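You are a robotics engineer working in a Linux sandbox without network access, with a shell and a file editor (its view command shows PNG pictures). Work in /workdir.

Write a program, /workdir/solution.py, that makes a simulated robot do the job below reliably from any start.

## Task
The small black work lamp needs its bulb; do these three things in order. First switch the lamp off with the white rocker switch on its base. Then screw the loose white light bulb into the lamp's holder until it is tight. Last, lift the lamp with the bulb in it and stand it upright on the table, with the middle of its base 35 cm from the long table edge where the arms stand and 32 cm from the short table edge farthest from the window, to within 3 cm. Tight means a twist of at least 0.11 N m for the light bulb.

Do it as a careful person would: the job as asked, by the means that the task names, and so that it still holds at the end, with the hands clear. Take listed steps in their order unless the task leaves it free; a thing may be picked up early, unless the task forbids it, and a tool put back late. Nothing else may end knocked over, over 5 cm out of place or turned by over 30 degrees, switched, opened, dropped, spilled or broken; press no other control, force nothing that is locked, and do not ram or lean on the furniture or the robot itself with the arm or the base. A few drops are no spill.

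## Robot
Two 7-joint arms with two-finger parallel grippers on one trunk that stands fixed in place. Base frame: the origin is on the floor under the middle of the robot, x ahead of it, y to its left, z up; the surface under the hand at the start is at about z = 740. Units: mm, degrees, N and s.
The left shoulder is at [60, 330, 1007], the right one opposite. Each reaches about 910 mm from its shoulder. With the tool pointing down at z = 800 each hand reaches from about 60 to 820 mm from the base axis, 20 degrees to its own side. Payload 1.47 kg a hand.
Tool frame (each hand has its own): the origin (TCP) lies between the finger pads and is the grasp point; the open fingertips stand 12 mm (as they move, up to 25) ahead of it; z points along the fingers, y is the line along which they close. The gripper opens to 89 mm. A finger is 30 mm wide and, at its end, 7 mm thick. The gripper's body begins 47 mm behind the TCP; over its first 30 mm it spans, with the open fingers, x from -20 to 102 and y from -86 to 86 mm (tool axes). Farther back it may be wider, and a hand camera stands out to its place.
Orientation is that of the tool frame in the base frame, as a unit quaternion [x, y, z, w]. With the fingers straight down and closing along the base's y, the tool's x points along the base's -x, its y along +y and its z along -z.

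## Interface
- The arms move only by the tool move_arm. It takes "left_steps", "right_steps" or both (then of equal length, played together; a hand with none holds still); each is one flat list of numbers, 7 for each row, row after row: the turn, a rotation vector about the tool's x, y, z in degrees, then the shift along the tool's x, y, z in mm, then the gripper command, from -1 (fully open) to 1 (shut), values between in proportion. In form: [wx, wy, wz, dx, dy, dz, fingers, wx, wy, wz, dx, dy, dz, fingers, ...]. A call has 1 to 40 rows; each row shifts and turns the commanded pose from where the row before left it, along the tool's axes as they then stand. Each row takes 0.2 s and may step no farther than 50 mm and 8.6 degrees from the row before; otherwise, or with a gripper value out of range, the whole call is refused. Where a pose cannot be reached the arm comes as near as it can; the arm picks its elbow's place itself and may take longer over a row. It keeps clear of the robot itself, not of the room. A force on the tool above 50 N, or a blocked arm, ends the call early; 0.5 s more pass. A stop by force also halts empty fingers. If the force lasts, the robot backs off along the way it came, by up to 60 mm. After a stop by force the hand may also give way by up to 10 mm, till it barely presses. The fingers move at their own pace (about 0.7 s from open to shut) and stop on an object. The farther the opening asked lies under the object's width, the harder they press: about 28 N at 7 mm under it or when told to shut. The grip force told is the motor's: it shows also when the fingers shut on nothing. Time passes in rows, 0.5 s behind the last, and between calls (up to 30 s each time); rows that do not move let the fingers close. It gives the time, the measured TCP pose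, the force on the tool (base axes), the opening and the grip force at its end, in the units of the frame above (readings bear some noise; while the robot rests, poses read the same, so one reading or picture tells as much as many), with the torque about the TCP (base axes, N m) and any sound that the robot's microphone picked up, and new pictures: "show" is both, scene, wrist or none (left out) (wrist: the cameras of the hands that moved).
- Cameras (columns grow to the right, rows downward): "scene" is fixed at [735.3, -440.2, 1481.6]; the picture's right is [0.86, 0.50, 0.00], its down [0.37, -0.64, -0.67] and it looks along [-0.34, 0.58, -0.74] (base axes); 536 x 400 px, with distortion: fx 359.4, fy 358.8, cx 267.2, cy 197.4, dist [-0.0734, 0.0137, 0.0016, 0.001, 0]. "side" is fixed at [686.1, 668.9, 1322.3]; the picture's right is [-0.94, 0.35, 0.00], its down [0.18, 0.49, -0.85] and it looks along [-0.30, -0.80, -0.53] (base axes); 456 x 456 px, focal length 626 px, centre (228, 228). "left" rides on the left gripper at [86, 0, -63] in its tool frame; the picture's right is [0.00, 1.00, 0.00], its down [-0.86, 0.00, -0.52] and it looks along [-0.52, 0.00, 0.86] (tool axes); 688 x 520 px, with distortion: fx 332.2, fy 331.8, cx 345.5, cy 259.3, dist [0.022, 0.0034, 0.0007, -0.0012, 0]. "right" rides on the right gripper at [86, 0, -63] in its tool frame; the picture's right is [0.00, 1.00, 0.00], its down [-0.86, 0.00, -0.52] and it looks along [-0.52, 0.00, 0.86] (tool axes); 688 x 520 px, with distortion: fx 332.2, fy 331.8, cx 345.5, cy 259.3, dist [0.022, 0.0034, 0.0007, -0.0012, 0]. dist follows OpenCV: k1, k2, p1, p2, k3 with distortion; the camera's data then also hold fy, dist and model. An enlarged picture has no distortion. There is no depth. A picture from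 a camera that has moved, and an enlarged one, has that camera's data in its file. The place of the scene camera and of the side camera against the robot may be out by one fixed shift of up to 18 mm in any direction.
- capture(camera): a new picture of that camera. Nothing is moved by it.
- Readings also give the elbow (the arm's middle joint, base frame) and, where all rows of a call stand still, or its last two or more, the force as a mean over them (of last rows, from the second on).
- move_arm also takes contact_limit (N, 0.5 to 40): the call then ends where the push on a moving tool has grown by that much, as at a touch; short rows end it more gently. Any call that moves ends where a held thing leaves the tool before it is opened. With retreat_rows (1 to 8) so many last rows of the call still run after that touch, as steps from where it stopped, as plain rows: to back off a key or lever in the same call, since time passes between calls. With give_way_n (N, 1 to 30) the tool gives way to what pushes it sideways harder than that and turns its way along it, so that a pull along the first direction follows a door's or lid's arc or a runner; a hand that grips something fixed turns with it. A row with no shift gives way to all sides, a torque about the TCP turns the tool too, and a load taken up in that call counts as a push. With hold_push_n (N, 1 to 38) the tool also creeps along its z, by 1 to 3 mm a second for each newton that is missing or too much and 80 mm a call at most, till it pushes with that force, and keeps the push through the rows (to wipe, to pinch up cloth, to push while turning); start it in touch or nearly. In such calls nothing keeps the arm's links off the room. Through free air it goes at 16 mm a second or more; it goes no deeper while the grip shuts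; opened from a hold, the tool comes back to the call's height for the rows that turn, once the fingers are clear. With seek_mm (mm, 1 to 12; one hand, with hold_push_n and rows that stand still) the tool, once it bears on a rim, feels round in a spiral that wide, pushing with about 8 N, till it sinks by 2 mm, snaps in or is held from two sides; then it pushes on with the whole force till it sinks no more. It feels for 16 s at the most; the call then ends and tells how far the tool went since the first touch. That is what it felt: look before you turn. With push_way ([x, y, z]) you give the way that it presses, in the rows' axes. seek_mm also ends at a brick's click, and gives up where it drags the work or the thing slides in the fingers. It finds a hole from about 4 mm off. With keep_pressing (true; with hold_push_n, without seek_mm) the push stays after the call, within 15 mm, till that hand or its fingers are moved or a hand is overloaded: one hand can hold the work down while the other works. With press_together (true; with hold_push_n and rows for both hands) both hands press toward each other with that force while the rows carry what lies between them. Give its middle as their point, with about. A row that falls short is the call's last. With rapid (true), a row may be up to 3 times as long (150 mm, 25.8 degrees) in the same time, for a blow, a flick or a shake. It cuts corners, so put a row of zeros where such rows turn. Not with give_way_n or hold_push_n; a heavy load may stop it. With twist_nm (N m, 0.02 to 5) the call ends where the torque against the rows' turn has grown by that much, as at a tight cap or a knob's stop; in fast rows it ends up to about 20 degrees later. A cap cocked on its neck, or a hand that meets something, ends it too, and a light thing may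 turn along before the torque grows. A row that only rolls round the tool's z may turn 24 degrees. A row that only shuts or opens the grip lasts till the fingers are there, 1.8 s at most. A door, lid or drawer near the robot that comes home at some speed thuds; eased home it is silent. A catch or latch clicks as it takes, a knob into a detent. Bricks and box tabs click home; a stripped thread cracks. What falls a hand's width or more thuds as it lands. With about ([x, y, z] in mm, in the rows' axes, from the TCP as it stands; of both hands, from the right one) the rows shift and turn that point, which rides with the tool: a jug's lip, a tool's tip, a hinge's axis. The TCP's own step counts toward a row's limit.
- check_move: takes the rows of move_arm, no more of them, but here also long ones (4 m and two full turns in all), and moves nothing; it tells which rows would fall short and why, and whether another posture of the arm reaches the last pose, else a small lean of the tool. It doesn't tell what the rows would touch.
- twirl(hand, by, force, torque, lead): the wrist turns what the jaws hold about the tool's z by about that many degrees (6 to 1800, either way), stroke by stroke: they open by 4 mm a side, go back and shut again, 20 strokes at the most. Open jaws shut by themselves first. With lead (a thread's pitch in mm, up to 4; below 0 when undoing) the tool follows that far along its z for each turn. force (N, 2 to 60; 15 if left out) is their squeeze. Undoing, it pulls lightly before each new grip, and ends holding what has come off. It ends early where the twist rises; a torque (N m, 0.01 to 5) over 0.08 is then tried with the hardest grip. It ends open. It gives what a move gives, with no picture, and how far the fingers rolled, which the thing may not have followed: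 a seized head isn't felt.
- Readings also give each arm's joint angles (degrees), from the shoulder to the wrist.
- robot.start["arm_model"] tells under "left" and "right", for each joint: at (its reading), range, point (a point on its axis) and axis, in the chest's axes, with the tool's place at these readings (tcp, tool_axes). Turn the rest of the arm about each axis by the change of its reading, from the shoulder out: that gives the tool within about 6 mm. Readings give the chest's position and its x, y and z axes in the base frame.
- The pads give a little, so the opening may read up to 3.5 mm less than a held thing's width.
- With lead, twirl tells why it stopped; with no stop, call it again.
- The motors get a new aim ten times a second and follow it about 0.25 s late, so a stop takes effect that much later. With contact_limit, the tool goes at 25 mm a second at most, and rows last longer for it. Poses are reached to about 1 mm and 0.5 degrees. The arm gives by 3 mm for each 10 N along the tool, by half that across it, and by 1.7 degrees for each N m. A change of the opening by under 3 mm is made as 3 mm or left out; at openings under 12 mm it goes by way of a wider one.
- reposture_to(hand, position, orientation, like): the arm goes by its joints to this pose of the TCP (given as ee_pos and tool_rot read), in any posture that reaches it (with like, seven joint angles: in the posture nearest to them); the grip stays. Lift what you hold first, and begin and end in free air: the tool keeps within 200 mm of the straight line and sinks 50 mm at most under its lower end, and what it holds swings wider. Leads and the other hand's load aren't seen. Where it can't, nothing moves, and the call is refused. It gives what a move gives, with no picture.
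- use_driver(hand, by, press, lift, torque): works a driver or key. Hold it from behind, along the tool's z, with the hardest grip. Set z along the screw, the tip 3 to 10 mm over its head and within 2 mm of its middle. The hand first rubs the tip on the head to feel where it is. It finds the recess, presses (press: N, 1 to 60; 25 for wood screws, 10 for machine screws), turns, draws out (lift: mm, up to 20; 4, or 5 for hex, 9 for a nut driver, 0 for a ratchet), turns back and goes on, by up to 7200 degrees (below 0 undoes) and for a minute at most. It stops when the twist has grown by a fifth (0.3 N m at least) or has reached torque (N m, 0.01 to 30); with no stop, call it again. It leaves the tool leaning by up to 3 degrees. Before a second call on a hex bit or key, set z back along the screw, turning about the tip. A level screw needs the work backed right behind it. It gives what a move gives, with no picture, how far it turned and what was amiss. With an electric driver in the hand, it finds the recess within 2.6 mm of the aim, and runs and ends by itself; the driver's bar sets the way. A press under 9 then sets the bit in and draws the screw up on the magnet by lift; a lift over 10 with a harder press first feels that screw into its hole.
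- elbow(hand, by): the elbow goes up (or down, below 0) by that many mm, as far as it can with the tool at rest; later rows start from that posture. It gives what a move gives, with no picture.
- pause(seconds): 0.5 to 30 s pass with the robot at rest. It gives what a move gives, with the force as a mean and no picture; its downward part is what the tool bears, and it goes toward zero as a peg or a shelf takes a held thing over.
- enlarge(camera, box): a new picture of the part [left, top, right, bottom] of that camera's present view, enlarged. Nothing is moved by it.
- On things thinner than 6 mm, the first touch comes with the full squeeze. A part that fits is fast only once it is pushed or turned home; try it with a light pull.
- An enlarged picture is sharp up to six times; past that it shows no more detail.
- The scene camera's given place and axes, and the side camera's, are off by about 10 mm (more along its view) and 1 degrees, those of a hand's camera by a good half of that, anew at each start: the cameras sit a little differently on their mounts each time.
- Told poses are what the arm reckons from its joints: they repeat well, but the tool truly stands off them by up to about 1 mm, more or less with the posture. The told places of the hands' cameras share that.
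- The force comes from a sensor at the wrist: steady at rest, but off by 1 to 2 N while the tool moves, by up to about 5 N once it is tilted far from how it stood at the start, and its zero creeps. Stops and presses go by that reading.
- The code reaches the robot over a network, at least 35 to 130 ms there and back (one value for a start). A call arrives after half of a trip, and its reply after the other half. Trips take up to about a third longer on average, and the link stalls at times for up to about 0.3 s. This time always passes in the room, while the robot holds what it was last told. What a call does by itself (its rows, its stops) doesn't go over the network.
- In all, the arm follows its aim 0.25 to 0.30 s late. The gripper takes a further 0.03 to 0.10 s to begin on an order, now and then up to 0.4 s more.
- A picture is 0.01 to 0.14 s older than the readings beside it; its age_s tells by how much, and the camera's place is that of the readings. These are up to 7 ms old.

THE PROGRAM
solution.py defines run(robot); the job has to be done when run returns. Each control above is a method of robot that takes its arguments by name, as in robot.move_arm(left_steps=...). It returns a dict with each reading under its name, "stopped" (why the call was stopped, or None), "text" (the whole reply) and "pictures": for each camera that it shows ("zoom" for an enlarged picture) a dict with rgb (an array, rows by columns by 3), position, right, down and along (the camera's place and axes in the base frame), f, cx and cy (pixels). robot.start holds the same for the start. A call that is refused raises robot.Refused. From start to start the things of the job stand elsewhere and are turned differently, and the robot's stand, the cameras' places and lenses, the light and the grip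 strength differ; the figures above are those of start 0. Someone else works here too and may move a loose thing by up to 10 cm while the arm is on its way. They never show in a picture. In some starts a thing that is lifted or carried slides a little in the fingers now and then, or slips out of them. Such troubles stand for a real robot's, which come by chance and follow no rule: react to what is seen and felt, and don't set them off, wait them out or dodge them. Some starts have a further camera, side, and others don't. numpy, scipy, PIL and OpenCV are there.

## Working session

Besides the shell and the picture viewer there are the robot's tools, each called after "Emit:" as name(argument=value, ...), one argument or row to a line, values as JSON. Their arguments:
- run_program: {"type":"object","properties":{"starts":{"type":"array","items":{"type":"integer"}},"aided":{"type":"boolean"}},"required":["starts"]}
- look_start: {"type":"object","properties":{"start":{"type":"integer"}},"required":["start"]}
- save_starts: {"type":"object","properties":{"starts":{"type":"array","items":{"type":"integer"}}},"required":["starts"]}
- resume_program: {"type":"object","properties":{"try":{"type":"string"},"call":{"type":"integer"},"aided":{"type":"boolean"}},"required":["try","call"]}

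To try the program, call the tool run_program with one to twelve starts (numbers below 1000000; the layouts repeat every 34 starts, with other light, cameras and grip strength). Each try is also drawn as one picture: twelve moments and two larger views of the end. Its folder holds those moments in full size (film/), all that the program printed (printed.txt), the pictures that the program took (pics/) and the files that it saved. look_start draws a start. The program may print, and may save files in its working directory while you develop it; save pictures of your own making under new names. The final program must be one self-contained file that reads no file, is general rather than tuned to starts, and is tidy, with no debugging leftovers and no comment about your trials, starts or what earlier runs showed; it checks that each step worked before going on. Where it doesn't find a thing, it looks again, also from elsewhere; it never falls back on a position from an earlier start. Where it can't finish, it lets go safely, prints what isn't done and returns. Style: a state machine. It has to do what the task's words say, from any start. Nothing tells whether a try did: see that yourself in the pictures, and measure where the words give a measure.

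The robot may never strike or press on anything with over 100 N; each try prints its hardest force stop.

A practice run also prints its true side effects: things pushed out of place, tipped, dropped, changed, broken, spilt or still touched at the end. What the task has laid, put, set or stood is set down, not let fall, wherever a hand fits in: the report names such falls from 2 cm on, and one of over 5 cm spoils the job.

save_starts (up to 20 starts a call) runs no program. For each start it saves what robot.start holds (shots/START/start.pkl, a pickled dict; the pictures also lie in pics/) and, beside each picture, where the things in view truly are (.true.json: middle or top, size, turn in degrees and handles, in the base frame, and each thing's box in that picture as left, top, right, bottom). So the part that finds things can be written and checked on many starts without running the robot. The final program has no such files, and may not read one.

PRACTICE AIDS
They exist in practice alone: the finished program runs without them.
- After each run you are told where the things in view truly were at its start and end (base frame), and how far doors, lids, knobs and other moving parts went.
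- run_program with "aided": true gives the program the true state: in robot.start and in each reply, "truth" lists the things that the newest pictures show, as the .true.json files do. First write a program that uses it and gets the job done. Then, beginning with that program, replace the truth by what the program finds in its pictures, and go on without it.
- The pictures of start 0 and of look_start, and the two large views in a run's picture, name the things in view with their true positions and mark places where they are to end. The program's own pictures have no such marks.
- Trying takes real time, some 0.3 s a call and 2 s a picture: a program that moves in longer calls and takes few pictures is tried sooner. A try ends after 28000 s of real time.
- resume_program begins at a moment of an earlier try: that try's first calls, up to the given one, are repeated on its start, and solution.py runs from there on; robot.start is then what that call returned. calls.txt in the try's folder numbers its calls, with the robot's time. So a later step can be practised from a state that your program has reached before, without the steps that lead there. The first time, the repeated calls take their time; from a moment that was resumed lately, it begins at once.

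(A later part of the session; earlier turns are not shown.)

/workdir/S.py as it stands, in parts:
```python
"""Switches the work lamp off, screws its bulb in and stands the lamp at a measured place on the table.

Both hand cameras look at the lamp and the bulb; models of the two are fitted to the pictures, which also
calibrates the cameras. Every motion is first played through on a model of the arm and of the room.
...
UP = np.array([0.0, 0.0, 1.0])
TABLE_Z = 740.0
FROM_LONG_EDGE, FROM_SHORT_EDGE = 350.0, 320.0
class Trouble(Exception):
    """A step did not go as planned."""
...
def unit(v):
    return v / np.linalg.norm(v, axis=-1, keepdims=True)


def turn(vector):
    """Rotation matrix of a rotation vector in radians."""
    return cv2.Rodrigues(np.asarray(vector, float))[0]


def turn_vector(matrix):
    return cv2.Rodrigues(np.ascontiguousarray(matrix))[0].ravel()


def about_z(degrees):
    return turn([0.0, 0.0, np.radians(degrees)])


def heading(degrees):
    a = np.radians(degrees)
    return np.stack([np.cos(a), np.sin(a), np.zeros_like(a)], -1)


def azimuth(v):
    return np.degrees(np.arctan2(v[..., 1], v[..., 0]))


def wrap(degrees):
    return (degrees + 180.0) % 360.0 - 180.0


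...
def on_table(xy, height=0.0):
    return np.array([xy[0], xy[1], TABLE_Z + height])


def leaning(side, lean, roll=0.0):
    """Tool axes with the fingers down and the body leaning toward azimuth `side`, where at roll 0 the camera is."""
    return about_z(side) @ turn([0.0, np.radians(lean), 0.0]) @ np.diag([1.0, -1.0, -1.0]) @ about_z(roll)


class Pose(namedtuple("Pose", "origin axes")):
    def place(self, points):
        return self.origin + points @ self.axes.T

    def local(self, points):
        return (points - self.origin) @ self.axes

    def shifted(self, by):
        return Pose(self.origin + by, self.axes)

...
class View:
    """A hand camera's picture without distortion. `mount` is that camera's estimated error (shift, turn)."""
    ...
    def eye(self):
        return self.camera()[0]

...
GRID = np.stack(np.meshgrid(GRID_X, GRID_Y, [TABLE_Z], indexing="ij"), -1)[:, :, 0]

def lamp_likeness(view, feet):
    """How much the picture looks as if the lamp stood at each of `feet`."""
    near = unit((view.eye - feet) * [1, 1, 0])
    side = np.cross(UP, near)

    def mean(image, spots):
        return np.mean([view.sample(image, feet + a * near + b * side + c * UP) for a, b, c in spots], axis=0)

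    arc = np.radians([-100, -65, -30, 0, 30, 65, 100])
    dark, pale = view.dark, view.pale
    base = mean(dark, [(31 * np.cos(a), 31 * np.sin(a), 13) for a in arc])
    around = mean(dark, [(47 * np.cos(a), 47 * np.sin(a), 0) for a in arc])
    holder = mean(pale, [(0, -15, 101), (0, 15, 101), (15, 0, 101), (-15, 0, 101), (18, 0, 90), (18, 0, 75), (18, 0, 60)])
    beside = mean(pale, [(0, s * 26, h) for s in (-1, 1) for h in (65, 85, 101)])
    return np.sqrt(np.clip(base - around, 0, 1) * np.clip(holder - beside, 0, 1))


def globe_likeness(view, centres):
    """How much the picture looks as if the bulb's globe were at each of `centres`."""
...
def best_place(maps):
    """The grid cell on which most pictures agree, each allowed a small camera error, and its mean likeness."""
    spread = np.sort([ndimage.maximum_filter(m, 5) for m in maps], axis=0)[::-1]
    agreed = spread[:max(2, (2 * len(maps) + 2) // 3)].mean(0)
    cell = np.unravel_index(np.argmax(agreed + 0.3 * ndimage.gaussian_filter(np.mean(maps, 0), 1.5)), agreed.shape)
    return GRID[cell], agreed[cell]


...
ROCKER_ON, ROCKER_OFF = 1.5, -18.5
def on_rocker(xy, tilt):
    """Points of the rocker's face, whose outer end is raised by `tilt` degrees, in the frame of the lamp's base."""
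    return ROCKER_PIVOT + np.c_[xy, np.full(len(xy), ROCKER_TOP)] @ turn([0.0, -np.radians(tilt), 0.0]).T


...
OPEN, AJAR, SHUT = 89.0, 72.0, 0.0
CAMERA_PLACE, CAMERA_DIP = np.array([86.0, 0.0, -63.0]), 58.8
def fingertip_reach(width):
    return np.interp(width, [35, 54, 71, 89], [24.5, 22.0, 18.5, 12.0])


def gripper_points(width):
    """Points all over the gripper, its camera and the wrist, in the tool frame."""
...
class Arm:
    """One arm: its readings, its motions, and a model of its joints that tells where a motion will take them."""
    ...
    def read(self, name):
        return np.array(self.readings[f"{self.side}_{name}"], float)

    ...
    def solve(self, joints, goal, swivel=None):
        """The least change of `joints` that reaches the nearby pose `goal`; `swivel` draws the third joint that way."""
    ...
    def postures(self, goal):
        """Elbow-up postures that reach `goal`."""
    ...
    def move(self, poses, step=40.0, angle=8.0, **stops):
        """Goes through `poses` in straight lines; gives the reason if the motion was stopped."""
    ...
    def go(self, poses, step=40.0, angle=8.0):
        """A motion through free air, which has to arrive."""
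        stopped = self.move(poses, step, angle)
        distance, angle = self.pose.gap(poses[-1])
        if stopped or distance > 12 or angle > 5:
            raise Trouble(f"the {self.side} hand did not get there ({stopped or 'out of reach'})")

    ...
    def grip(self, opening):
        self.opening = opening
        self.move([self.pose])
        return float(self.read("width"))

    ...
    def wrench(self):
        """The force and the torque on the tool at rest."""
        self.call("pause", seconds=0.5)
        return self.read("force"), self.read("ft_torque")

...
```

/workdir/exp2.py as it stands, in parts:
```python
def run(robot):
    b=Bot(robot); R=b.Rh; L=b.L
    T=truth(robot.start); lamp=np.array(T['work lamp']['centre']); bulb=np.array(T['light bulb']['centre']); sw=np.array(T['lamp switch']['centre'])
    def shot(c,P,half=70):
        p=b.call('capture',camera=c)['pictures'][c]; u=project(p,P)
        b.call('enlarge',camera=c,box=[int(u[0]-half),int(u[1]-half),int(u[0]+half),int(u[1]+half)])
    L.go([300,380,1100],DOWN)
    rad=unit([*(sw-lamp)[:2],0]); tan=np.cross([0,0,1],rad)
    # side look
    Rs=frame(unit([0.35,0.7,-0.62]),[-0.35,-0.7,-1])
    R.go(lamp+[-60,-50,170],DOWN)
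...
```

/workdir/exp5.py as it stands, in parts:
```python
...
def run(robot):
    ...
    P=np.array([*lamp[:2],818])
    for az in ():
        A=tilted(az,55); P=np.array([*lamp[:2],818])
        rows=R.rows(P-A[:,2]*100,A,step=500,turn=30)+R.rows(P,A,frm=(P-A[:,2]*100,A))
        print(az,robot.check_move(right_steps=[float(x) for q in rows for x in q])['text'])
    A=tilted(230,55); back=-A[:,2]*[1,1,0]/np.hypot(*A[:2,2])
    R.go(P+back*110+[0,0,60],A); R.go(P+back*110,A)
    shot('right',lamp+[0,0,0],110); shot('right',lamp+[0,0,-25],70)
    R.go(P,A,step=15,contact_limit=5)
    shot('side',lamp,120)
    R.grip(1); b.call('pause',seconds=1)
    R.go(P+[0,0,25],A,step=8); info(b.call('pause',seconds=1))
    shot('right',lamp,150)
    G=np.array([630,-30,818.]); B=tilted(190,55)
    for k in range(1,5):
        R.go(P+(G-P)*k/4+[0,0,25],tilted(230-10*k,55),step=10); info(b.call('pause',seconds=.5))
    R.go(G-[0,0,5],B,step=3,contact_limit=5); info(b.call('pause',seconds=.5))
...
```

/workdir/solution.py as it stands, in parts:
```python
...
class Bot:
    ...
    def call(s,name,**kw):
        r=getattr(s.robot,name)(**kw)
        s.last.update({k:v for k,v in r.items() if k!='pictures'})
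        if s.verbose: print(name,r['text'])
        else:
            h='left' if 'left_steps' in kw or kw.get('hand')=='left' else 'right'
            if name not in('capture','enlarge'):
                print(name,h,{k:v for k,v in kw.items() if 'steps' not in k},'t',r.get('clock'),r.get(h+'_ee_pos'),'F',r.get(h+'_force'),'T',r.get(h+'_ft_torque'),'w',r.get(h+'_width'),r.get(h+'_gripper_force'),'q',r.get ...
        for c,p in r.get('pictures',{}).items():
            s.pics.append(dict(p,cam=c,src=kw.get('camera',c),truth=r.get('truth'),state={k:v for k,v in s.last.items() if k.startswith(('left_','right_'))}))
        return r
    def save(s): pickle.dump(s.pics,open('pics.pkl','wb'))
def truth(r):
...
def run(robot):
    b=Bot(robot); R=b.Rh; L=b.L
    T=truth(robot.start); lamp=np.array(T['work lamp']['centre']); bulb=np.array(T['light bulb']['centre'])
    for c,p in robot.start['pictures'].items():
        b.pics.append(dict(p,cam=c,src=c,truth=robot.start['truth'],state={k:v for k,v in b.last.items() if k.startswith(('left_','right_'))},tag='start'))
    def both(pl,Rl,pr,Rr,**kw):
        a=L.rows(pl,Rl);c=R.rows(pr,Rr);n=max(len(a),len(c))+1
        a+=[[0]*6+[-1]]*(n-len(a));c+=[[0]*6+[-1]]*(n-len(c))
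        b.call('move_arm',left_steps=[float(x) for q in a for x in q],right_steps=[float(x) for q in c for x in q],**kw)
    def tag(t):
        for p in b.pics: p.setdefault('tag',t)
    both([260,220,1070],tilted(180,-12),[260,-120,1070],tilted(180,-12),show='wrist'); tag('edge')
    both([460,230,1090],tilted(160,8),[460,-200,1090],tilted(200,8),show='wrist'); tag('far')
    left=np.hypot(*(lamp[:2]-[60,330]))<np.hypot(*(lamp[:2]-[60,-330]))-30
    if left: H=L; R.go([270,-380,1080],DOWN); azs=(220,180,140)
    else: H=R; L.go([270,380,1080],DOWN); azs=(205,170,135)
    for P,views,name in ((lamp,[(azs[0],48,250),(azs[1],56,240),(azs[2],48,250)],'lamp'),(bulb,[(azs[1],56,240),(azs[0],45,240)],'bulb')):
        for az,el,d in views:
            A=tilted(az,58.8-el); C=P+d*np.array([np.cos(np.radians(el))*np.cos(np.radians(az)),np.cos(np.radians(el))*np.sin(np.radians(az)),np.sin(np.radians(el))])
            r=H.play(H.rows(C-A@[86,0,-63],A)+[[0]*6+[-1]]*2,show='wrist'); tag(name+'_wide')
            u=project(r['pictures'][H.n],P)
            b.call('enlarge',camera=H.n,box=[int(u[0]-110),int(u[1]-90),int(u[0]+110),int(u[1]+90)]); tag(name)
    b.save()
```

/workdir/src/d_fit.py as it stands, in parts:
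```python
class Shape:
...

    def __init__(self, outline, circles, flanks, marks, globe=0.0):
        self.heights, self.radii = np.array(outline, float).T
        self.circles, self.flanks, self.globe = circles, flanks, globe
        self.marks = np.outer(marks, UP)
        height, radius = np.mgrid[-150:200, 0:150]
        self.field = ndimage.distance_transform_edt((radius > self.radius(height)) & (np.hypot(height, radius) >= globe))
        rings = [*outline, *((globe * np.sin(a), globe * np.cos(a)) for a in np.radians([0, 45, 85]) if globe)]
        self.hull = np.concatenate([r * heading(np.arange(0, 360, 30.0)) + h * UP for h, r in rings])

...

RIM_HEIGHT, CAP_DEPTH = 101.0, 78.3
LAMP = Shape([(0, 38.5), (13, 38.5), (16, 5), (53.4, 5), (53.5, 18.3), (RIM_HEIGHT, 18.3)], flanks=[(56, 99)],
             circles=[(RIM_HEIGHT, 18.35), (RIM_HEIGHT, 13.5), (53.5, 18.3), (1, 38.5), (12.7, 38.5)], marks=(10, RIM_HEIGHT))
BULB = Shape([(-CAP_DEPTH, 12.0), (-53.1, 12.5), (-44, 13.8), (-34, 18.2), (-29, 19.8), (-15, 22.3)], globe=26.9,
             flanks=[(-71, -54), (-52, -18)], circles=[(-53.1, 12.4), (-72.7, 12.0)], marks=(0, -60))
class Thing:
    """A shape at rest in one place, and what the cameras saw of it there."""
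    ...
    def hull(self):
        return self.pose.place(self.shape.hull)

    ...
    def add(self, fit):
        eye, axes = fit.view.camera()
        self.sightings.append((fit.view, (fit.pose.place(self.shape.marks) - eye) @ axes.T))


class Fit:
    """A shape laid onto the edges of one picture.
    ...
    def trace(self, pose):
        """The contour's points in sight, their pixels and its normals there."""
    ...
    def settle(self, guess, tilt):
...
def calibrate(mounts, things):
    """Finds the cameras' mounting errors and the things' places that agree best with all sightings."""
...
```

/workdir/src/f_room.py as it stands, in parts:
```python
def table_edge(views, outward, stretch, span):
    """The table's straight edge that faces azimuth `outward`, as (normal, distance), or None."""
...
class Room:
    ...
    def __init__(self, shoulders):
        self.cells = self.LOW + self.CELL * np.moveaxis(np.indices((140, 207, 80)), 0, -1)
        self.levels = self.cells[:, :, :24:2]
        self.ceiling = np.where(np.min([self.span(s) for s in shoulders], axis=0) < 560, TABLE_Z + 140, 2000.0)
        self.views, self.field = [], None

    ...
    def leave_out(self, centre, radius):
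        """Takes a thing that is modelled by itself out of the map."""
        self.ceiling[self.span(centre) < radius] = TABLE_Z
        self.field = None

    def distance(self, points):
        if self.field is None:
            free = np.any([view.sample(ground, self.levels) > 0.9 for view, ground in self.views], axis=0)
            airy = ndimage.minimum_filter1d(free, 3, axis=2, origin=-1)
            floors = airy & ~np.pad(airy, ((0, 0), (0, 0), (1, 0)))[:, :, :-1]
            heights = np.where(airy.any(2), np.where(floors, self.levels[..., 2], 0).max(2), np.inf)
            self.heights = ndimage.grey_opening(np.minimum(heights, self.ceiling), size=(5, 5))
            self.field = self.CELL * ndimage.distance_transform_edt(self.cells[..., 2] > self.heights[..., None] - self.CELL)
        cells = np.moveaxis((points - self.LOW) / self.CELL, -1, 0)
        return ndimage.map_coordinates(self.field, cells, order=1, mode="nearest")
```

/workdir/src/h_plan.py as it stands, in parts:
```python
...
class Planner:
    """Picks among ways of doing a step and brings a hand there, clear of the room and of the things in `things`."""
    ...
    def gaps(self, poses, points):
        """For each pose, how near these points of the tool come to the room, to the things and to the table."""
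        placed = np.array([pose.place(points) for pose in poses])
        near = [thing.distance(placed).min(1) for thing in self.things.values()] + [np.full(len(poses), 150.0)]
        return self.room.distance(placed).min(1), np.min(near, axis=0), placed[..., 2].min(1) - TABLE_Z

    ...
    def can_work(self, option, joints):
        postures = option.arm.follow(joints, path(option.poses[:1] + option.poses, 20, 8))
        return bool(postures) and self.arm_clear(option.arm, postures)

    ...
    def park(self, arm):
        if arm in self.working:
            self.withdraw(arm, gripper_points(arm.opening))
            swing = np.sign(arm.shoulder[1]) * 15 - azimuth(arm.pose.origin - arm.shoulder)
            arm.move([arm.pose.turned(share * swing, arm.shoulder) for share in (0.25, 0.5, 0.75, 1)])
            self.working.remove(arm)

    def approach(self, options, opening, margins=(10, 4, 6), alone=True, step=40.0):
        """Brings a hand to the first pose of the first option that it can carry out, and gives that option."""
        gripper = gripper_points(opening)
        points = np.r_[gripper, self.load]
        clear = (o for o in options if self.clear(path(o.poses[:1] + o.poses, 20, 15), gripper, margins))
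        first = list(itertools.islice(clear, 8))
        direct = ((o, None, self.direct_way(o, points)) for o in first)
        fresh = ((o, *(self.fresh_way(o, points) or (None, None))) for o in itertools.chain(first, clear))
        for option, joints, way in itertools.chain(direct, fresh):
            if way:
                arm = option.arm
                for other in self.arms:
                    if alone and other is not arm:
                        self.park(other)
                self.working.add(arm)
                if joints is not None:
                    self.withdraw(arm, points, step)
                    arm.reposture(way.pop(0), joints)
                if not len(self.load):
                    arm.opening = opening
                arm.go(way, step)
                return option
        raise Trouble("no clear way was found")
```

```bash
cd /workdir && python - <<'E'
s=open('/workdir/src/f_room.py').read()
s=s.replace("self.cells[:, :, :24:2]","self.cells[:, :, :40:2]")
s=s.replace('''            floors = airy & ~np.pad(airy, ((0, 0), (0, 0), (1, 0)))[:, :, :-1]
            heights = np.where(airy.any(2), np.where(floors, self.levels[..., 2], 0).max(2), np.inf)
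''','''            z = self.levels[..., 2]
            tops = airy & ~np.pad(airy, ((0, 0), (0, 0), (1, 0)))[:, :, :-1] & (z < TABLE_Z + 140)
            heights = np.maximum(np.where(airy, z, np.inf).min(2), np.where(tops, z, 0).max(2))
''')
open('/workdir/src/f_room.py','w').write(s)
s=open('/workdir/src/c_find.py').read()
s=s.replace('''def lamp_likeness(view, feet):
    """How much the picture looks as if the lamp stood at each of `feet`."""''','''def lamp_likeness(view, feet, with_bulb):
    """How much the picture looks as if the lamp stood at each of `feet`."""''')
s=s.replace('''    holder = mean(pale''','''    if with_bulb:
        return np.sqrt(np.clip(base - around, 0, 1) * globe_likeness(view, feet + SEATED * UP))
    holder = mean(pale''')
open('/workdir/src/c_find.py','w').write(s)
s=open('/workdir/src/d_fit.py').read()
s=s.replace("RIM_HEIGHT, CAP_DEPTH = 101.0, 78.3\n","RIM_HEIGHT, CAP_DEPTH, GLOBE_RADIUS = 101.0, 78.3, 26.9\nINSERTED, SEATED, PITCH = 161.5, 154.3, 3.6\n").replace("globe=26.9","globe=GLOBE_RADIUS")
open('/workdir/src/d_fit.py','w').write(s)
E
cat > src/i_job.py <<'E'


# ---------------------------------------------------------------- the job

UPRIGHT = np.eye(3)
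PUSH, TWIST_AIM, TWIST_ENOUGH = 7.0, 0.18, 0.14
HOLDER_GRIP_HEIGHT, LAMP_LIFT = 78.0, 30.0
Stroke = namedtuple("Stroke", "arm lean side span")


def looking(arm, target, side, dip, distance, roll):
    """The option of looking down at `target` from azimuth `side`, the camera rolled about its line of sight."""
    sight = -heading(side) * np.cos(np.radians(dip)) - UP * np.sin(np.radians(dip))
    axes = turn(np.radians(roll) * sight) @ leaning(side, CAMERA_DIP - dip)
    return Option(arm, [Pose(target - distance * sight - axes @ CAMERA_PLACE, axes)])


class Job:
    """Each state is a method that does one step, checks it, and gives the next state."""

    def __init__(self, robot):
        readings = dict(robot.start)
        self.arms = [Arm(robot, readings, side) for side in ("left", "right")]
        self.planner = Planner(self.arms)
        self.things = self.planner.things
        self.overview = [View(readings["pictures"][arm.side], arm.mount) for arm in self.arms]
        for view in self.overview:
            self.planner.room.add(view)
        self.sighted, self.looks = [], Counter()
        self.switched_off = self.tight = self.placed = False
        self.yaw = self.stroke = self.held = self.arm = None
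        self.presses = 0

    def run(self):
        state, visits = self.survey, Counter()
        while state:
            visits[state] += 1
            try:
                state = state()
            except Trouble as trouble:
                print(f"{state.__name__}: {trouble}")
                break

    # ---- seeing

    @property
    def lamp(self):
        return self.things["lamp"]

    @property
    def bulb(self):
        return self.things["bulb"]

    def expect(self, name, pose):
        self.things[name] = Thing(LAMP if name == "lamp" else BULB, pose)
        self.planner.room.leave_out(pose.origin, 50 if name == "lamp" else 40)

    def fit(self, arm, name, search=15, tilt=1.0):
        thing = self.things[name]
        screens = [other for other in self.things.values() if other is not thing]
        return Fit(arm.view(thing.hull), thing.shape, [thing.pose], search, tilt, screens)

    def observe(self, arm, name):
        """Measures a thing that rests on the table from where the hand is; gives the fit, or None if it isn't in sight."""
        fit = self.fit(arm, name)
        if fit.support < 0.6:
            return None
        thing = self.things[name]
        shift = (fit.pose.origin - thing.pose.origin) * [1, 1, 0]
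        if self.looks[arm] >= 2 and np.linalg.norm(shift) > 3:
            self.expect(name, thing.pose.shifted(shift))
            thing = self.things[name]
        if not thing.sightings:
            self.sighted.append(thing)
        thing.add(fit)
        self.looks[arm] += 1
        calibrate([arm.mount for arm in self.arms], self.sighted)
        return fit

    def look(self, arms, name, sides):
        target = self.things[name].hull.mean(0)
        options = [looking(arm, target, side, dip, distance, roll) for distance in (240, 300) for side in sides
                   for dip in (50, 58) for roll in (0, 30, -30) for arm in arms]
        arm = self.planner.approach(options, OPEN, margins=(20, 25, 25)).arm
        self.planner.room.add(arm.view())
        return self.observe(arm, name)

    def goal(self):
        edges = table_edge(self.overview, 180, (-150, 200), (-420, -100)), table_edge(self.overview, 90, (-560, -320), (100, 520))
        if None in edges:
            raise Trouble("the table's edges were not found")
        (long_normal, long_edge), (short_normal, short_edge) = edges
        return on_table(np.linalg.solve([long_normal, short_normal], [long_edge - FROM_LONG_EDGE, short_edge - FROM_SHORT_EDGE]))

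    # ---- states

    def survey(self):
        views = []
        for (x, y, lean), arm in itertools.product(((300, 170, -15), (450, 160, 8)), self.arms):
            pose = Pose(on_table((x, y * np.sign(arm.shoulder[1])), 335), leaning(180, lean))
            self.planner.approach([Option(arm, [pose])], OPEN, alone=False)
            views.append(arm.view())
            self.planner.room.add(views[-1])
        self.overview += views
        views = self.overview
        foot, _ = best_place([lamp_likeness(view, GRID, False) for view in views])
        self.expect("lamp", Pose(foot, UPRIGHT))
        foot, _ = best_place([globe_likeness(view, GRID + CAP_DEPTH * UP) for view in views])
        self.expect("bulb", Pose(foot + CAP_DEPTH * UP, UPRIGHT))
        return self.find_switch

    def find_switch(self):
        fits = []
        for arm, sides in zip(self.arms, ((115, 185), (245, 175))):
            for side in sides:
                fits.append(self.look([arm], "lamp", side + np.array([0, 15, -15, 30, -30])))
        if None in fits:
            raise Trouble("the lamp was not where it seemed to be")
        reading = read_rocker(fits)
        if not reading:
            raise Trouble("the switch was not seen")
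        self.yaw = reading[0]
        return self.press_switch

    def press_options(self):
        """Tool poses in which the lowest edge of the shut fingertips holds the rocker's outer end down, best first."""
        base = Pose(self.lamp.pose.origin, about_z(self.yaw))
        spot, ahead, beside = base.place(on_rocker([(5.3, 0), (6.3, 0), (5.3, 1)], ROCKER_OFF))
        normal = np.cross(ahead - spot, beside - spot)
        tip = np.array([(x, y, fingertip_reach(SHUT)) for x in (-15, 15) for y in (-6.5, 6.5)])
        backs = tip * [0.55, 2, 1] - 8 * UP
        poses, costs = [], []
        for side, lean, roll in itertools.product(range(0, 360, 20), (20, 30, 40, 50), range(-180, 180, 30)):
            axes = leaning(side, lean, roll)
            heights = tip @ axes.T @ normal
            weights = np.exp(heights.min() - heights)
            if (backs @ axes.T @ normal).min() > heights.min() + 2:
                poses.append(Pose(spot - axes @ (weights @ tip / weights.sum()), axes))
                costs.append(lean / 60 - 0.3 * np.cos(np.radians(side - 180)) - 0.2 * min(weights.sum(), 2))
        body = gripper_points(SHUT)
        body = body[body[:, 2] < 5]
        room, things, _ = np.minimum(*(self.planner.gaps([pose.shifted(up * UP) for pose in poses], body) for up in (0, 15)))
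        merit = np.minimum(room, 45) / 25 + np.minimum(things, 13) / 5 - costs
        return [Option(arm, [poses[k].shifted(40 * UP), poses[k]])
                for k in np.argsort(-merit) if things[k] >= 5 for arm in self.arms]

    def press_switch(self):
        arm, (hover, pressed), _ = self.planner.approach(self.press_options(), SHUT, margins=(10, 2, 6))
        arm.go([pressed.shifted(9 * UP)], 15)
        arm.settle(pressed.shifted(9 * UP))
        arm.move([arm.pose.shifted(-22 * UP)], 2, contact_limit=(14, 25, 38)[min(self.presses, 2)])
        self.presses += 1
        arm.move([hover], 15)
        self.arm = arm
        self.expect("lamp", self.lamp.pose)
        return self.check_switch

    def check_switch(self):
        sides = sorted(range(90, 271, 15), key=lambda side: abs(abs(wrap(side - self.yaw)) - 70))
        fit = self.look([self.arm], "lamp", sides[:4])
        reading = fit and read_rocker([fit])
        if not reading:
            raise Trouble("the switch was not seen")
        self.yaw, offness = reading
        self.switched_off = offness > 0
        return self.pick_bulb if self.switched_off else self.press_switch

    def strokes(self, arms):
        """Swings of a leaning hand about the lamp's axis that are clear of the room, best first."""
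        sides, found = np.arange(60, 301, 10), []
        for lean in (20, 30):
            poses = [Pose(self.lamp.pose.origin + SEATED * UP, leaning(side, lean)) for side in sides]
            room = self.planner.gaps(poses, gripper_points(AJAR))[0]
            for arm, span, k in itertools.product(arms, (120, 90, 60, 40), range(len(sides))):
                if k >= span // 10:
                    middle = wrap(sides[k] - span / 2 - azimuth(arm.shoulder - self.lamp.pose.origin))
                    merit = min(room[k - span // 10:k + 1].min(), 40) / 20 + span / 100 - lean / 50 - abs(middle) / 300
                    found.append((merit - np.linalg.norm(arm.shoulder - self.lamp.pose.origin) / 1000, Stroke(arm, lean, sides[k], span)))
        return [stroke for _, stroke in sorted(found, key=lambda entry: -entry[0])]

    def swing(self, stroke, height):
        globe = self.lamp.pose.origin + height * UP
        return [Pose(globe, leaning(stroke.side - turned, stroke.lean)) for turned in (0, stroke.span)]

    def pick_options(self):
        for stroke in self.strokes(self.arms):
            if not any(self.planner.can_work(Option(stroke.arm, self.swing(stroke, SEATED)), joints)
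                       for joints in stroke.arm.postures(self.swing(stroke, SEATED)[0])):
                continue
            for side in stroke.side - np.array([30, 0, 60]):
                grasp = Pose(self.bulb.pose.origin, leaning(side, stroke.lean))
                lifted = Pose(on_table(grasp.origin, RIM_HEIGHT + CAP_DEPTH + 25), grasp.axes)
                yield Option(stroke.arm, [grasp.shifted(-75 * grasp.axes[:, 2]), grasp, lifted], stroke)

    def pick_bulb(self):
        arm, (before, grasp, lifted), self.stroke = self.planner.approach(self.pick_options(), AJAR)
        if not self.observe(arm, "bulb"):
            raise Trouble("the bulb was not seen")
        grasp = Pose(self.bulb.pose.origin, grasp.axes)
        arm.go([grasp.shifted(-45 * grasp.axes[:, 2])], 20)
        arm.settle(grasp.shifted(-45 * grasp.axes[:, 2]))
        arm.go([grasp], 12)
        arm.settle(grasp)
        if abs(arm.grip(SHUT) - 2 * GLOBE_RADIUS) > 5:
            raise Trouble("the bulb is not between the fingers")
        self.arm = arm
        self.held = Pose(np.zeros(3), arm.pose.axes.T @ self.bulb.pose.axes)
        del self.things["bulb"]
        self.planner.load = self.held.place(BULB.hull)
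        arm.go([Pose(np.r_[grasp.origin[:2], lifted.origin[2]], grasp.axes)], 20)
        return self.insert_bulb

    def see_held(self, view):
        tool = self.arm.pose
        guess = Pose(tool.place(self.held.origin), tool.axes @ self.held.axes)
        fit = Fit(view, BULB, [guess], 5, tilt=5.0)
        if fit.support < 0.5:
            raise Trouble("the bulb was not seen in the hand")
        self.held = Pose(tool.local(fit.pose.origin), tool.axes.T @ fit.pose.axes)
        self.planner.load = self.held.place(BULB.hull)
        return Thing(BULB, fit.pose)

    def holding(self, globe, side):
        """The tool pose that has the held bulb upright with its globe at `globe`, and the camera at azimuth `side`."""
        down = -self.held.axes[:, 2]
        outward = unit(CAMERA_PLACE - (CAMERA_PLACE @ down) * down)
        axes = about_z(side) @ np.array([outward, np.cross(-down, outward), -down])
        return Pose(globe - axes @ self.held.origin, axes)

    def insert_bulb(self):
        arm, hover_height = self.arm, RIM_HEIGHT + CAP_DEPTH + 6
        self.see_held(arm.view(arm.pose.place(self.planner.load)))
        foot = self.lamp.pose.origin
        options = [Option(arm, [self.holding(foot + (hover_height + 18) * UP, stroke.side),
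                                self.holding(foot + INSERTED * UP, stroke.side),
                                self.holding(foot + INSERTED * UP, stroke.side - stroke.span)], stroke)
                   for stroke in [self.stroke, *self.strokes([arm])]]
        self.stroke = self.planner.approach(options, 2 * GLOBE_RADIUS, step=25).detail
        mouth = foot + RIM_HEIGHT * UP
        for _ in range(4):
            hover = self.holding(on_table(mouth, hover_height), self.stroke.side)
            arm.go([hover], 10, 4)
            arm.settle(hover)
            view = arm.view(np.r_[self.lamp.hull, arm.pose.place(self.planner.load)])
            bulb = self.see_held(view)
            lamp = Fit(view, LAMP, [self.lamp.pose], 10, screens=[bulb])
            if lamp.support < 0.5:
                raise Trouble("the holder was not seen")
            cap = bulb.pose.place(-CAP_DEPTH * UP)
            mouth = lamp.pose.place(RIM_HEIGHT * UP)
            if np.linalg.norm((cap - mouth)[:2]) < 0.7 and bulb.pose.axes[2, 2] > np.cos(np.radians(1.5)):
                break
        arm.move([arm.pose.shifted(-32 * UP)], 2, contact_limit=6)
        depth = TABLE_Z + RIM_HEIGHT + CAP_DEPTH - arm.pose.place(self.held.origin)[2]
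        if depth < 14:
            raise Trouble(f"the cap went only {depth:.0f} mm into the holder")
        return self.screw_bulb

    def twist(self, arm, degrees, rate, limit):
        """Turns the held bulb clockwise and follows its thread down; gives how far it went."""
        start, axis = arm.pose, arm.pose.place(self.held.origin)
        angles = np.linspace(0, degrees, int(np.ceil(degrees / rate)) + 1)[1:]
        arm.move([start.turned(-a, axis).shifted(-a / 360 * PITCH * UP) for a in angles], angle=8.5, twist_nm=limit)
        return -np.degrees(turn_vector(arm.pose.axes @ start.axes.T)[2])

    def screw_bulb(self):
        arm, stroke = self.arm, self.stroke
        zero = 0.0
        total = 0.0
        while total < 1300:
            turned = self.twist(arm, stroke.span, 6, 0.08)
            twist = arm.wrench()[1][2] - zero
            while 0.05 < twist < TWIST_AIM - 0.015 and turned < stroke.span - 3:
                turned += self.twist(arm, min(30, stroke.span - turned), 1.5, max(TWIST_AIM - twist - 0.015, 0.02))
                twist = arm.wrench()[1][2] - zero
            total += turned
            held_twist = arm.wrench()[1][2]
            globe = arm.pose.place(self.held.origin)
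            arm.grip(AJAR)
            self.planner.load = np.zeros((0, 3))
            if held_twist - arm.wrench()[1][2] > TWIST_ENOUGH:
                self.expect("bulb", Pose(globe, UPRIGHT))
                self.tight = True
                arm.go([arm.pose.shifted(-70 * arm.pose.axes[:, 2])], 20)
                return self.move_lamp
            height = max(INSERTED - total / 360 * PITCH, SEATED)
            start = Pose(on_table(globe, height), leaning(stroke.side, stroke.lean))
            arm.go([start])
            arm.settle(start)
            force, torque = arm.wrench()
            zero = torque[2]
            if abs(arm.grip(SHUT) - 2 * GLOBE_RADIUS) > 5:
                raise Trouble("the bulb is not between the fingers")
            self.held = Pose(np.zeros(3), arm.pose.axes.T)
            arm.move([arm.pose.shifted(-8 * UP)], 1, contact_limit=PUSH - 2)
        raise Trouble("the bulb does not get tight")

    def carry_options(self, goal):
        foot = self.lamp.pose.origin
        sides = sorted(range(100, 261, 10), key=lambda side: abs(side - 180))
        for side, lean, arm in itertools.product(sides, (55, 65), self.arms):
            take, put = (Pose(place + HOLDER_GRIP_HEIGHT * UP, leaning(side, lean)) for place in (foot, goal))
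            yield Option(arm, [take.shifted(80 * heading(side)), take, take.shifted(LAMP_LIFT * UP),
                               put.shifted(LAMP_LIFT * UP), put, put.shifted(80 * heading(side))])

    def move_lamp(self):
        goal = self.goal()
        arm, (before, take, _, above, put, after), _ = self.planner.approach(self.carry_options(goal), AJAR)
        fit = self.fit(arm, "lamp")
        take = Pose(on_table(fit.pose.place(HOLDER_GRIP_HEIGHT * UP), HOLDER_GRIP_HEIGHT), take.axes)
        arm.go([take], 15)
        arm.settle(take)
        if abs(arm.grip(SHUT) - 36.5) > 4:
            raise Trouble("the holder is not between the fingers")
        arm.go([take.shifted(LAMP_LIFT * UP)], 8)
        arm.wrench()
        stopped = arm.move([above], 5, 2, contact_limit=4)
        arm.wrench()
        if stopped:
            print("carry:", stopped)
        arm.move([arm.pose.shifted(-(LAMP_LIFT + 8) * UP)], 2, contact_limit=4)
        arm.wrench()
        arm.grip(AJAR)
        foot = on_table(arm.pose.origin)
        arm.go([arm.pose.shifted(after.origin - put.origin)], 15)
        self.expect("lamp", Pose(foot, UPRIGHT))
        self.expect("bulb", Pose(foot + SEATED * UP, UPRIGHT))
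        self.fit(arm, "lamp")
        self.planner.park(arm)
        return None


def run(robot):
    Job(robot).run()
E
cat > harness.py <<'E'


# ======== development harness (not part of the final program)
import pickle as _pk, time as _time, traceback as _tb
_LOG=open('log.txt','w'); _PICS=[]; _T={}; _S={}
def _f(x,n=1):
    return '['+' '.join(f'{v:.{n}f}' for v in np.ravel(x))+']'
def _log(*a): print(*a,file=_LOG,flush=True)
class _Proxy:
    def __init__(s,r): s._r=r; s.start=r.start; s.Refused=r.Refused; s.n=0; s._truth(r.start)
    def _truth(s,r):
        t=r.get('truth')
        if isinstance(t,dict): t=t.get('things',t)
        for x in t or []:
            old=_T.get(x['name']); _T[x['name']]=x
            if x['name'] in('work lamp','light bulb') and (old is None or np.linalg.norm(np.subtract(old['centre'],x['centre']))>1.5 or old['tilt']!=x['tilt'] or abs(old['yaw']-x['yaw'])>3): _log('  TRUTH',x['name'],x['centre'],'yaw',x['yaw'],'tilt',x['tilt'])
            if x['name']=='lamp switch' and (old is None or old['now']!=x['now']): _log('  TRUTH switch',x['now'])
    def __getattr__(s,name):
        def f(**kw):
            s.n+=1
            try: r=getattr(s._r,name)(**kw)
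            except s._r.Refused as e: _log('  REFUSED',name,str(e)[:300]); raise
            h='left' if 'left_steps' in kw or kw.get('hand')=='left' or kw.get('camera')=='left' else 'right' if name!='pause' else _S.get('h','right')
            _S['h']=h
            if name not in('capture','enlarge'):
                n=len(kw.get(h+'_steps',[]))//7
                _log(f" c{s.n} {name[:5]} {h[0]} n{n}",*(f'{k[:5]}={v:.2f}' for k,v in kw.items() if k in('contact_limit','twist_nm')),f"t{r['clock']:.0f}",_f(r[h+'_ee_pos']),'F'+_f(r[h+'_force']),'T'+_f(r[h+'_ft_torque'],3),f"w{r[h+'_width']}",'q'+_f(r[h+'_joint angles'],0),('STOP '+r['stopped'][:110]) if r['stopped'] else '',*[f'{k}={v}' for k,v in r.items() if 'sound' in k or 'hear' in k])
            s._truth(r)
            for c,p in r.get('pictures',{}).items():
                q={k:v for k,v in p.items() if k!='rgb'}; q['png']=cv2.imencode('.jpg',p['rgb'][...,::-1],[cv2.IMWRITE_JPEG_QUALITY,97])[1]
                _PICS.append(dict(q,cam=c,src=h,call=s.n,truth=dict(_T),state=_S.get('state'),mounts=[a.mount.copy() for a in _S['job'].arms]))
            return r
        return f
def _hook(cls,name,after):
    g=getattr(cls,name)
    def f(self,*a,**k):
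        r=g(self,*a,**k); after(self,r,*a); return r
    f.__name__=name; setattr(cls,name,f)
def _state(name):
    g=getattr(Job,name)
    def f(self):
        _S['state']=name; _log('==',name,'cpu%.0f'%_time.process_time()); return g(self)
    f.__name__=name; setattr(Job,name,f)
for _n in [n for n in vars(Job) if n in _STATES]: _state(_n)
def _fitlog(s,r,*a):
    _log('  fit','LAMP' if s.shape is LAMP else 'BULB',_f(s.pose.origin),'ax'+_f(np.degrees(s.pose.axes[:2,2])),'sup%.2f/%d'%(s.support,s.count),'pic',len(_PICS)-1)
    _PICS[-1].setdefault('fits',[]).append((s.trace(s.pose)[1],s.edges))
_hook(Fit,'__init__',_fitlog)
_hook(Job,'observe',lambda s,r,arm,name,*a:_log('  obs',name,_f(s.things[name].pose.origin),'mount',_f(arm.mount[:3])))
_hook(Job,'goal',lambda s,r:_log('  goal',_f(r)))
_hook(Planner,'approach',lambda s,r,*a:_log('  option',r.arm.side,'lean%.0f side%.0f cam%.0f'%(np.degrees(np.arccos(np.clip(-r.poses[0].axes[2,2],-1,1))),azimuth(-r.poses[0].axes[:,2])%360,azimuth(r.poses[0].axes[:,0])%360),r.detail and r.detail[1:],'gaps',_f(np.min(s.gaps(r.poses,gripper_points(r.arm.opening)),axis=1),0),'cpu%.0f'%_time.process_time()))
_rr=read_rocker
def read_rocker(fits):
    r=_rr(fits); _log('  rocker',r and _f(r,2)); return r
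_print=print
def run(robot):
    job=Job(_Proxy(robot)); _S['job']=job
    try: job.run()
    except Exception: _log(_tb.format_exc()); print(_tb.format_exc()[-400:])
    finally:
        _pk.dump(_PICS,open('pics.pkl','wb'))
        if getattr(job.planner.room,'heights',None) is not None: np.save('heights.npy',job.planner.room.heights)
E
cat > build.sh <<'E'
#!/bin/bash
cd /workdir; cat src/*.py > S.py
if [ "$1" = final ]; then cp S.py solution.py; else
ST=$(python - <<'P'
import re
s=open('/workdir/src/i_job.py').read(); s=s[s.index('# ---- states'):]
print([n for n in re.findall(r'def (\w+)\(self\):',s) if not n.endswith('options')])
P
)
(cat S.py; echo "_STATES=$ST"; cat harness.py) > solution.py; fi
python -c "import solution"
E
chmod +x build.sh; ./build.sh; cat > lg.py <<'E'
import sys,glob,re
d=sorted(glob.glob(f'runs/{sys.argv[1]}_start{sys.argv[2]}'))[0]
o=sys.argv[3] if len(sys.argv)>3 else ''
L=open(glob.glob(d+'/**/log.txt',recursive=True)[0]).read().split('\n')
if len(sys.argv)>4: L=eval('L['+sys.argv[4]+']')
for l in L:
    if 'c' not in o and l.startswith(' c') and not('STOP' in l and 's' in o): continue
    if 'q' not in o: l=re.sub(r' q\[[^\]]*\]','',l)
    if 't' not in o: l=re.sub(r' T\[\S+ \S+ ',' Tz[',l)
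    print(l[:200])
E
```

```text
(no output)
```

Emit:
run_program(
  starts=[3],
  aided=true,
)

```text
start 3: the program ran to its end; ended at 59 s after 32 calls; force stops 0; side effects: none; picture: runs/013_start3/film.png
truly, at the start (base frame, mm): lamp switch middle [577.0, 79.0, 758.0], turned to 10.0 degrees (shut -10.0, open 10.0); work lamp middle [599.0, 89.0, 790.0], turned -70.0 degrees; table corner top [630.0, -70.0, 740.0], turned -90.0 degrees; lamp plug middle [630.0, 234.0, 806.0], turned 0.0 degrees; light bulb middle [600.0, -50.0, 792.0], turned -90.0 degrees; lamp cord middle [557.0, 195.0, 746.0]; memory stick middle [627.0, -140.0, 744.0], turned -10.0 degrees; memory stick middle [635.0, -171.0, 744.0], turned -1.0 degrees; memory stick middle [627.0, -201.0, 744.0], turned 8.0 degrees; fan speed button middle [817.0, -64.0, 1073.0], slid to -0.0 (shut 0.0, open 2.0); reset button middle [822.0, -87.0, 1074.0], slid to -0.0 (shut 0.0, open 2.0); power button middle [821.0, -33.0, 1073.0], slid to -0.0 (shut 0.0, open 2.0)
truly, at the end (base frame, mm): lamp switch middle [577.0, 79.0, 758.0], turned to 10.0 degrees (shut -10.0, open 10.0); work lamp middle [599.0, 89.0, 790.0], turned -70.0 degrees; table corner top [630.0, -70.0, 740.0], turned -90.0 degrees; light bulb middle [600.0, -50.0, 792.0], turned -90.0 degrees; lamp plug middle [630.0, 234.0, 806.0], turned 0.0 degrees; lamp cord middle [557.0, 195.0, 746.0]; memory stick middle [627.0, -140.0, 744.0], turned -10.0 degrees; bit case lid middle [749.0, 236.0, 759.0], turned to -0.0 degrees (shut 0.0, open 150.0); bit case middle [748.0, 236.0, 748.0], turned -50.0 degrees; memory stick middle [635.0, -171.0, 744.0], turned -1.0 degrees; memory stick middle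 [627.0, -201.0, 744.0], turned 8.0 degrees; power button middle [821.0, -33.0, 1073.0], slid to -0.0 (shut 0.0, open 2.0); fan speed button middle [817.0, -64.0, 1073.0], slid to -0.0 (shut 0.0, open 2.0); cable tie middle [815.0, 211.0, 742.0], turned -90.0 degrees; reset button middle [822.0, -87.0, 1074.0], slid to -0.0 (shut 0.0, open 2.0); screwdriver middle [955.0, 231.0, 754.0], turned 62.0 degrees
truly, parts that move: lamp switch turns from -10 (shut) to 10 (open) degrees: 10 at the start, 10 to 10 on the way, 10 at the end; fan speed button slides from 0 (shut) to 2 (open) mm: -0 at the start, -0 to -0 on the way, -0 at the end; reset button slides from 0 (shut) to 2 (open) mm: -0 at the start, -0 to -0 on the way, -0 at the end; power button slides from 0 (shut) to 2 (open) mm: -0 at the start, -0 to -0 on the way, -0 at the end; bit case lid turns from 0 (shut) to 150 (open) degrees: -0 at the start, -0 to -0 on the way, -0 at the end; tester switch turns from -10 (shut) to 10 (open) degrees: -10 at the start, -10 to -10 on the way, -10 at the end; speed dial turns from 0 (shut) to 270 (open) degrees: 0 at the start, 0 to 0 on the way, 0 at the end; socket plate turns from 0 (shut) to 110 (open) degrees: -0 at the start, -0 to -0 on the way, -0 at the end
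find_switch: the lamp was not where it seemed to be
```

```bash
cd /workdir; ls; ls runs; wc -l src/*; python lg.py 013 3 c
```

```text
S.py
build.sh
exp1.py
exp2.py
exp3.py
exp4.py
exp5.py
exp6.py
g.py
harness.py
kin.py
lg.py
lib0.py
log.txt
montage.py
pics
pk.py
pr.py
runs
shots
show.py
solution.py
src
start0
t1.py
t10.py
t11.py
t12.py
t2.py
t3.py
t4.py
t5.py
t6.py
t7.py
t8.py
t9.py
truth.py
v
viz.py
003_start0
004_start3
005_start3
006_start3
007_start3
008_start3
009_start0
010_start3
011_start3
012_start13
012_start2
012_start23
012_start27
012_start5
012_start8
013_start3
  103 src/a_base.py
   63 src/b_view.py
   46 src/c_find.py
  184 src/d_fit.py
   65 src/e_rocker.py
   60 src/f_room.py
  159 src/g_arm.py
  114 src/h_plan.py
  334 src/i_job.py
 1128 total
  TRUTH switch 10.0
  TRUTH work lamp [599.0, 89.0, 790.0] yaw -70.0 tilt 0
  TRUTH light bulb [600.0, -50.0, 792.0] yaw -90.0 tilt 0
== survey cpu1
 c1 move_ l n4 t2 [299.0 170.5 1074.7] F[0.0 0.1 -0.1] Tz[-0.010] w88.8 
  option left lean15 side360 cam180 None gaps [189 150 320] cpu1
 c3 move_ r n3 t4 [299.7 -169.8 1074.7] F[0.0 0.3 -0.4] Tz[0.010] w88.8 
  option right lean15 side360 cam180 None gaps [198 150 320] cpu1
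 c5 move_ l n4 t6 [450.7 160.2 1074.2] F[0.0 0.2 -0.3] Tz[-0.010] w88.8 
  option left lean8 side180 cam180 None gaps [234 150 321] cpu2
 c7 move_ r n4 t7 [450.6 -160.1 1075.5] F[-0.3 0.1 -0.1] Tz[0.000] w88.8 
  option right lean8 side180 cam180 None gaps [249 150 321] cpu2
== find_switch cpu3
 c9 move_ r n2 t10 [444.5 -162.8 1048.6] F[-0.3 -0.5 -0.3] Tz[0.000] w88.8 
 c10 move_ r n8 t12 [464.6 -438.5 1049.3] F[-0.2 -0.1 -0.2] Tz[0.000] w88.8 
 c11 move_ l n2 t13 [445.1 162.1 1049.7] F[0.0 0.3 -0.1] Tz[-0.010] w88.8 
 c12 repos l n0 t19 [454.2 184.6 1050.0] F[0.2 -0.2 -0.3] Tz[-0.010] w88.8 
 c13 move_ l n6 t21 [570.2 141.8 914.8] F[-0.2 -0.3 0.2] Tz[0.000] w88.8 
  option left lean9 side115 cam115 None gaps [67 77 160] cpu3
  fit LAMP [604.4 83.7 745.2] ax[0.4 -1.4] sup0.54/204 pic 5
  obs lamp [596.0 88.0 740.0] mount [0.0 0.0 0.0]
 c16 move_ l n6 t24 [453.9 185.0 1049.3] F[0.4 0.2 0.4] Tz[-0.020] w88.8 
 c17 repos l n0 t30 [432.2 137.1 1049.5] F[0.2 -0.2 -0.2] Tz[0.000] w88.8 
 c18 move_ l n6 t32 [537.2 82.3 915.4] F[0.2 0.1 0.7] Tz[0.000] w88.8 
  option left lean9 side185 cam185 None gaps [122 77 160] cpu4
  fit LAMP [610.7 91.0 744.1] ax[0.1 0.2] sup0.40/205 pic 7
  obs lamp [596.0 88.0 740.0] mount [0.0 0.0 0.0]
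 c21 move_ l n6 t35 [431.8 136.7 1049.4] F[0.6 0.1 0.1] Tz[-0.010] w88.8 
 c22 move_ l n8 t37 [464.7 437.9 1051.1] F[0.2 -0.3 0.1] Tz[0.000] w88.8 
 c23 move_ r n2 t38 [465.3 -439.1 1049.5] F[-0.1 0.1 -0.1] Tz[0.000] w88.8 
 c24 repos r n0 t45 [402.2 -86.4 1050.0] F[0.2 0.1 0.0] Tz[0.010] w88.8 
 c25 move_ r n8 t47 [570.1 33.3 913.0] F[0.1 -0.1 -0.9] Tz[0.000] w88.8 
  option right lean9 side245 cam245 None gaps [140 71 160] cpu5
  fit LAMP [596.1 74.1 745.4] ax[-0.1 0.2] sup0.92/202 pic 9
  obs lamp [597.3 77.4 740.0] mount [-0.0 -0.8 6.3]
 c28 move_ r n8 t50 [401.7 -85.5 1051.4] F[-0.4 0.2 -0.2] Tz[-0.010] w88.8 
 c29 repos r n0 t56 [377.5 -55.7 1050.2] F[-0.2 0.4 -0.1] Tz[-0.010] w88.8 
 c30 move_ r n8 t59 [538.1 81.8 913.2] F[-0.3 0.2 -0.4] Tz[0.000] w88.8 
  option right lean9 side175 cam175 None gaps [118 77 160] cpu6
  fit LAMP [590.4 89.0 738.2] ax[-1.7 1.5] sup0.38/202 pic 11
  obs lamp [597.3 77.4 740.0] mount [-0.0 -0.8 6.3]
```

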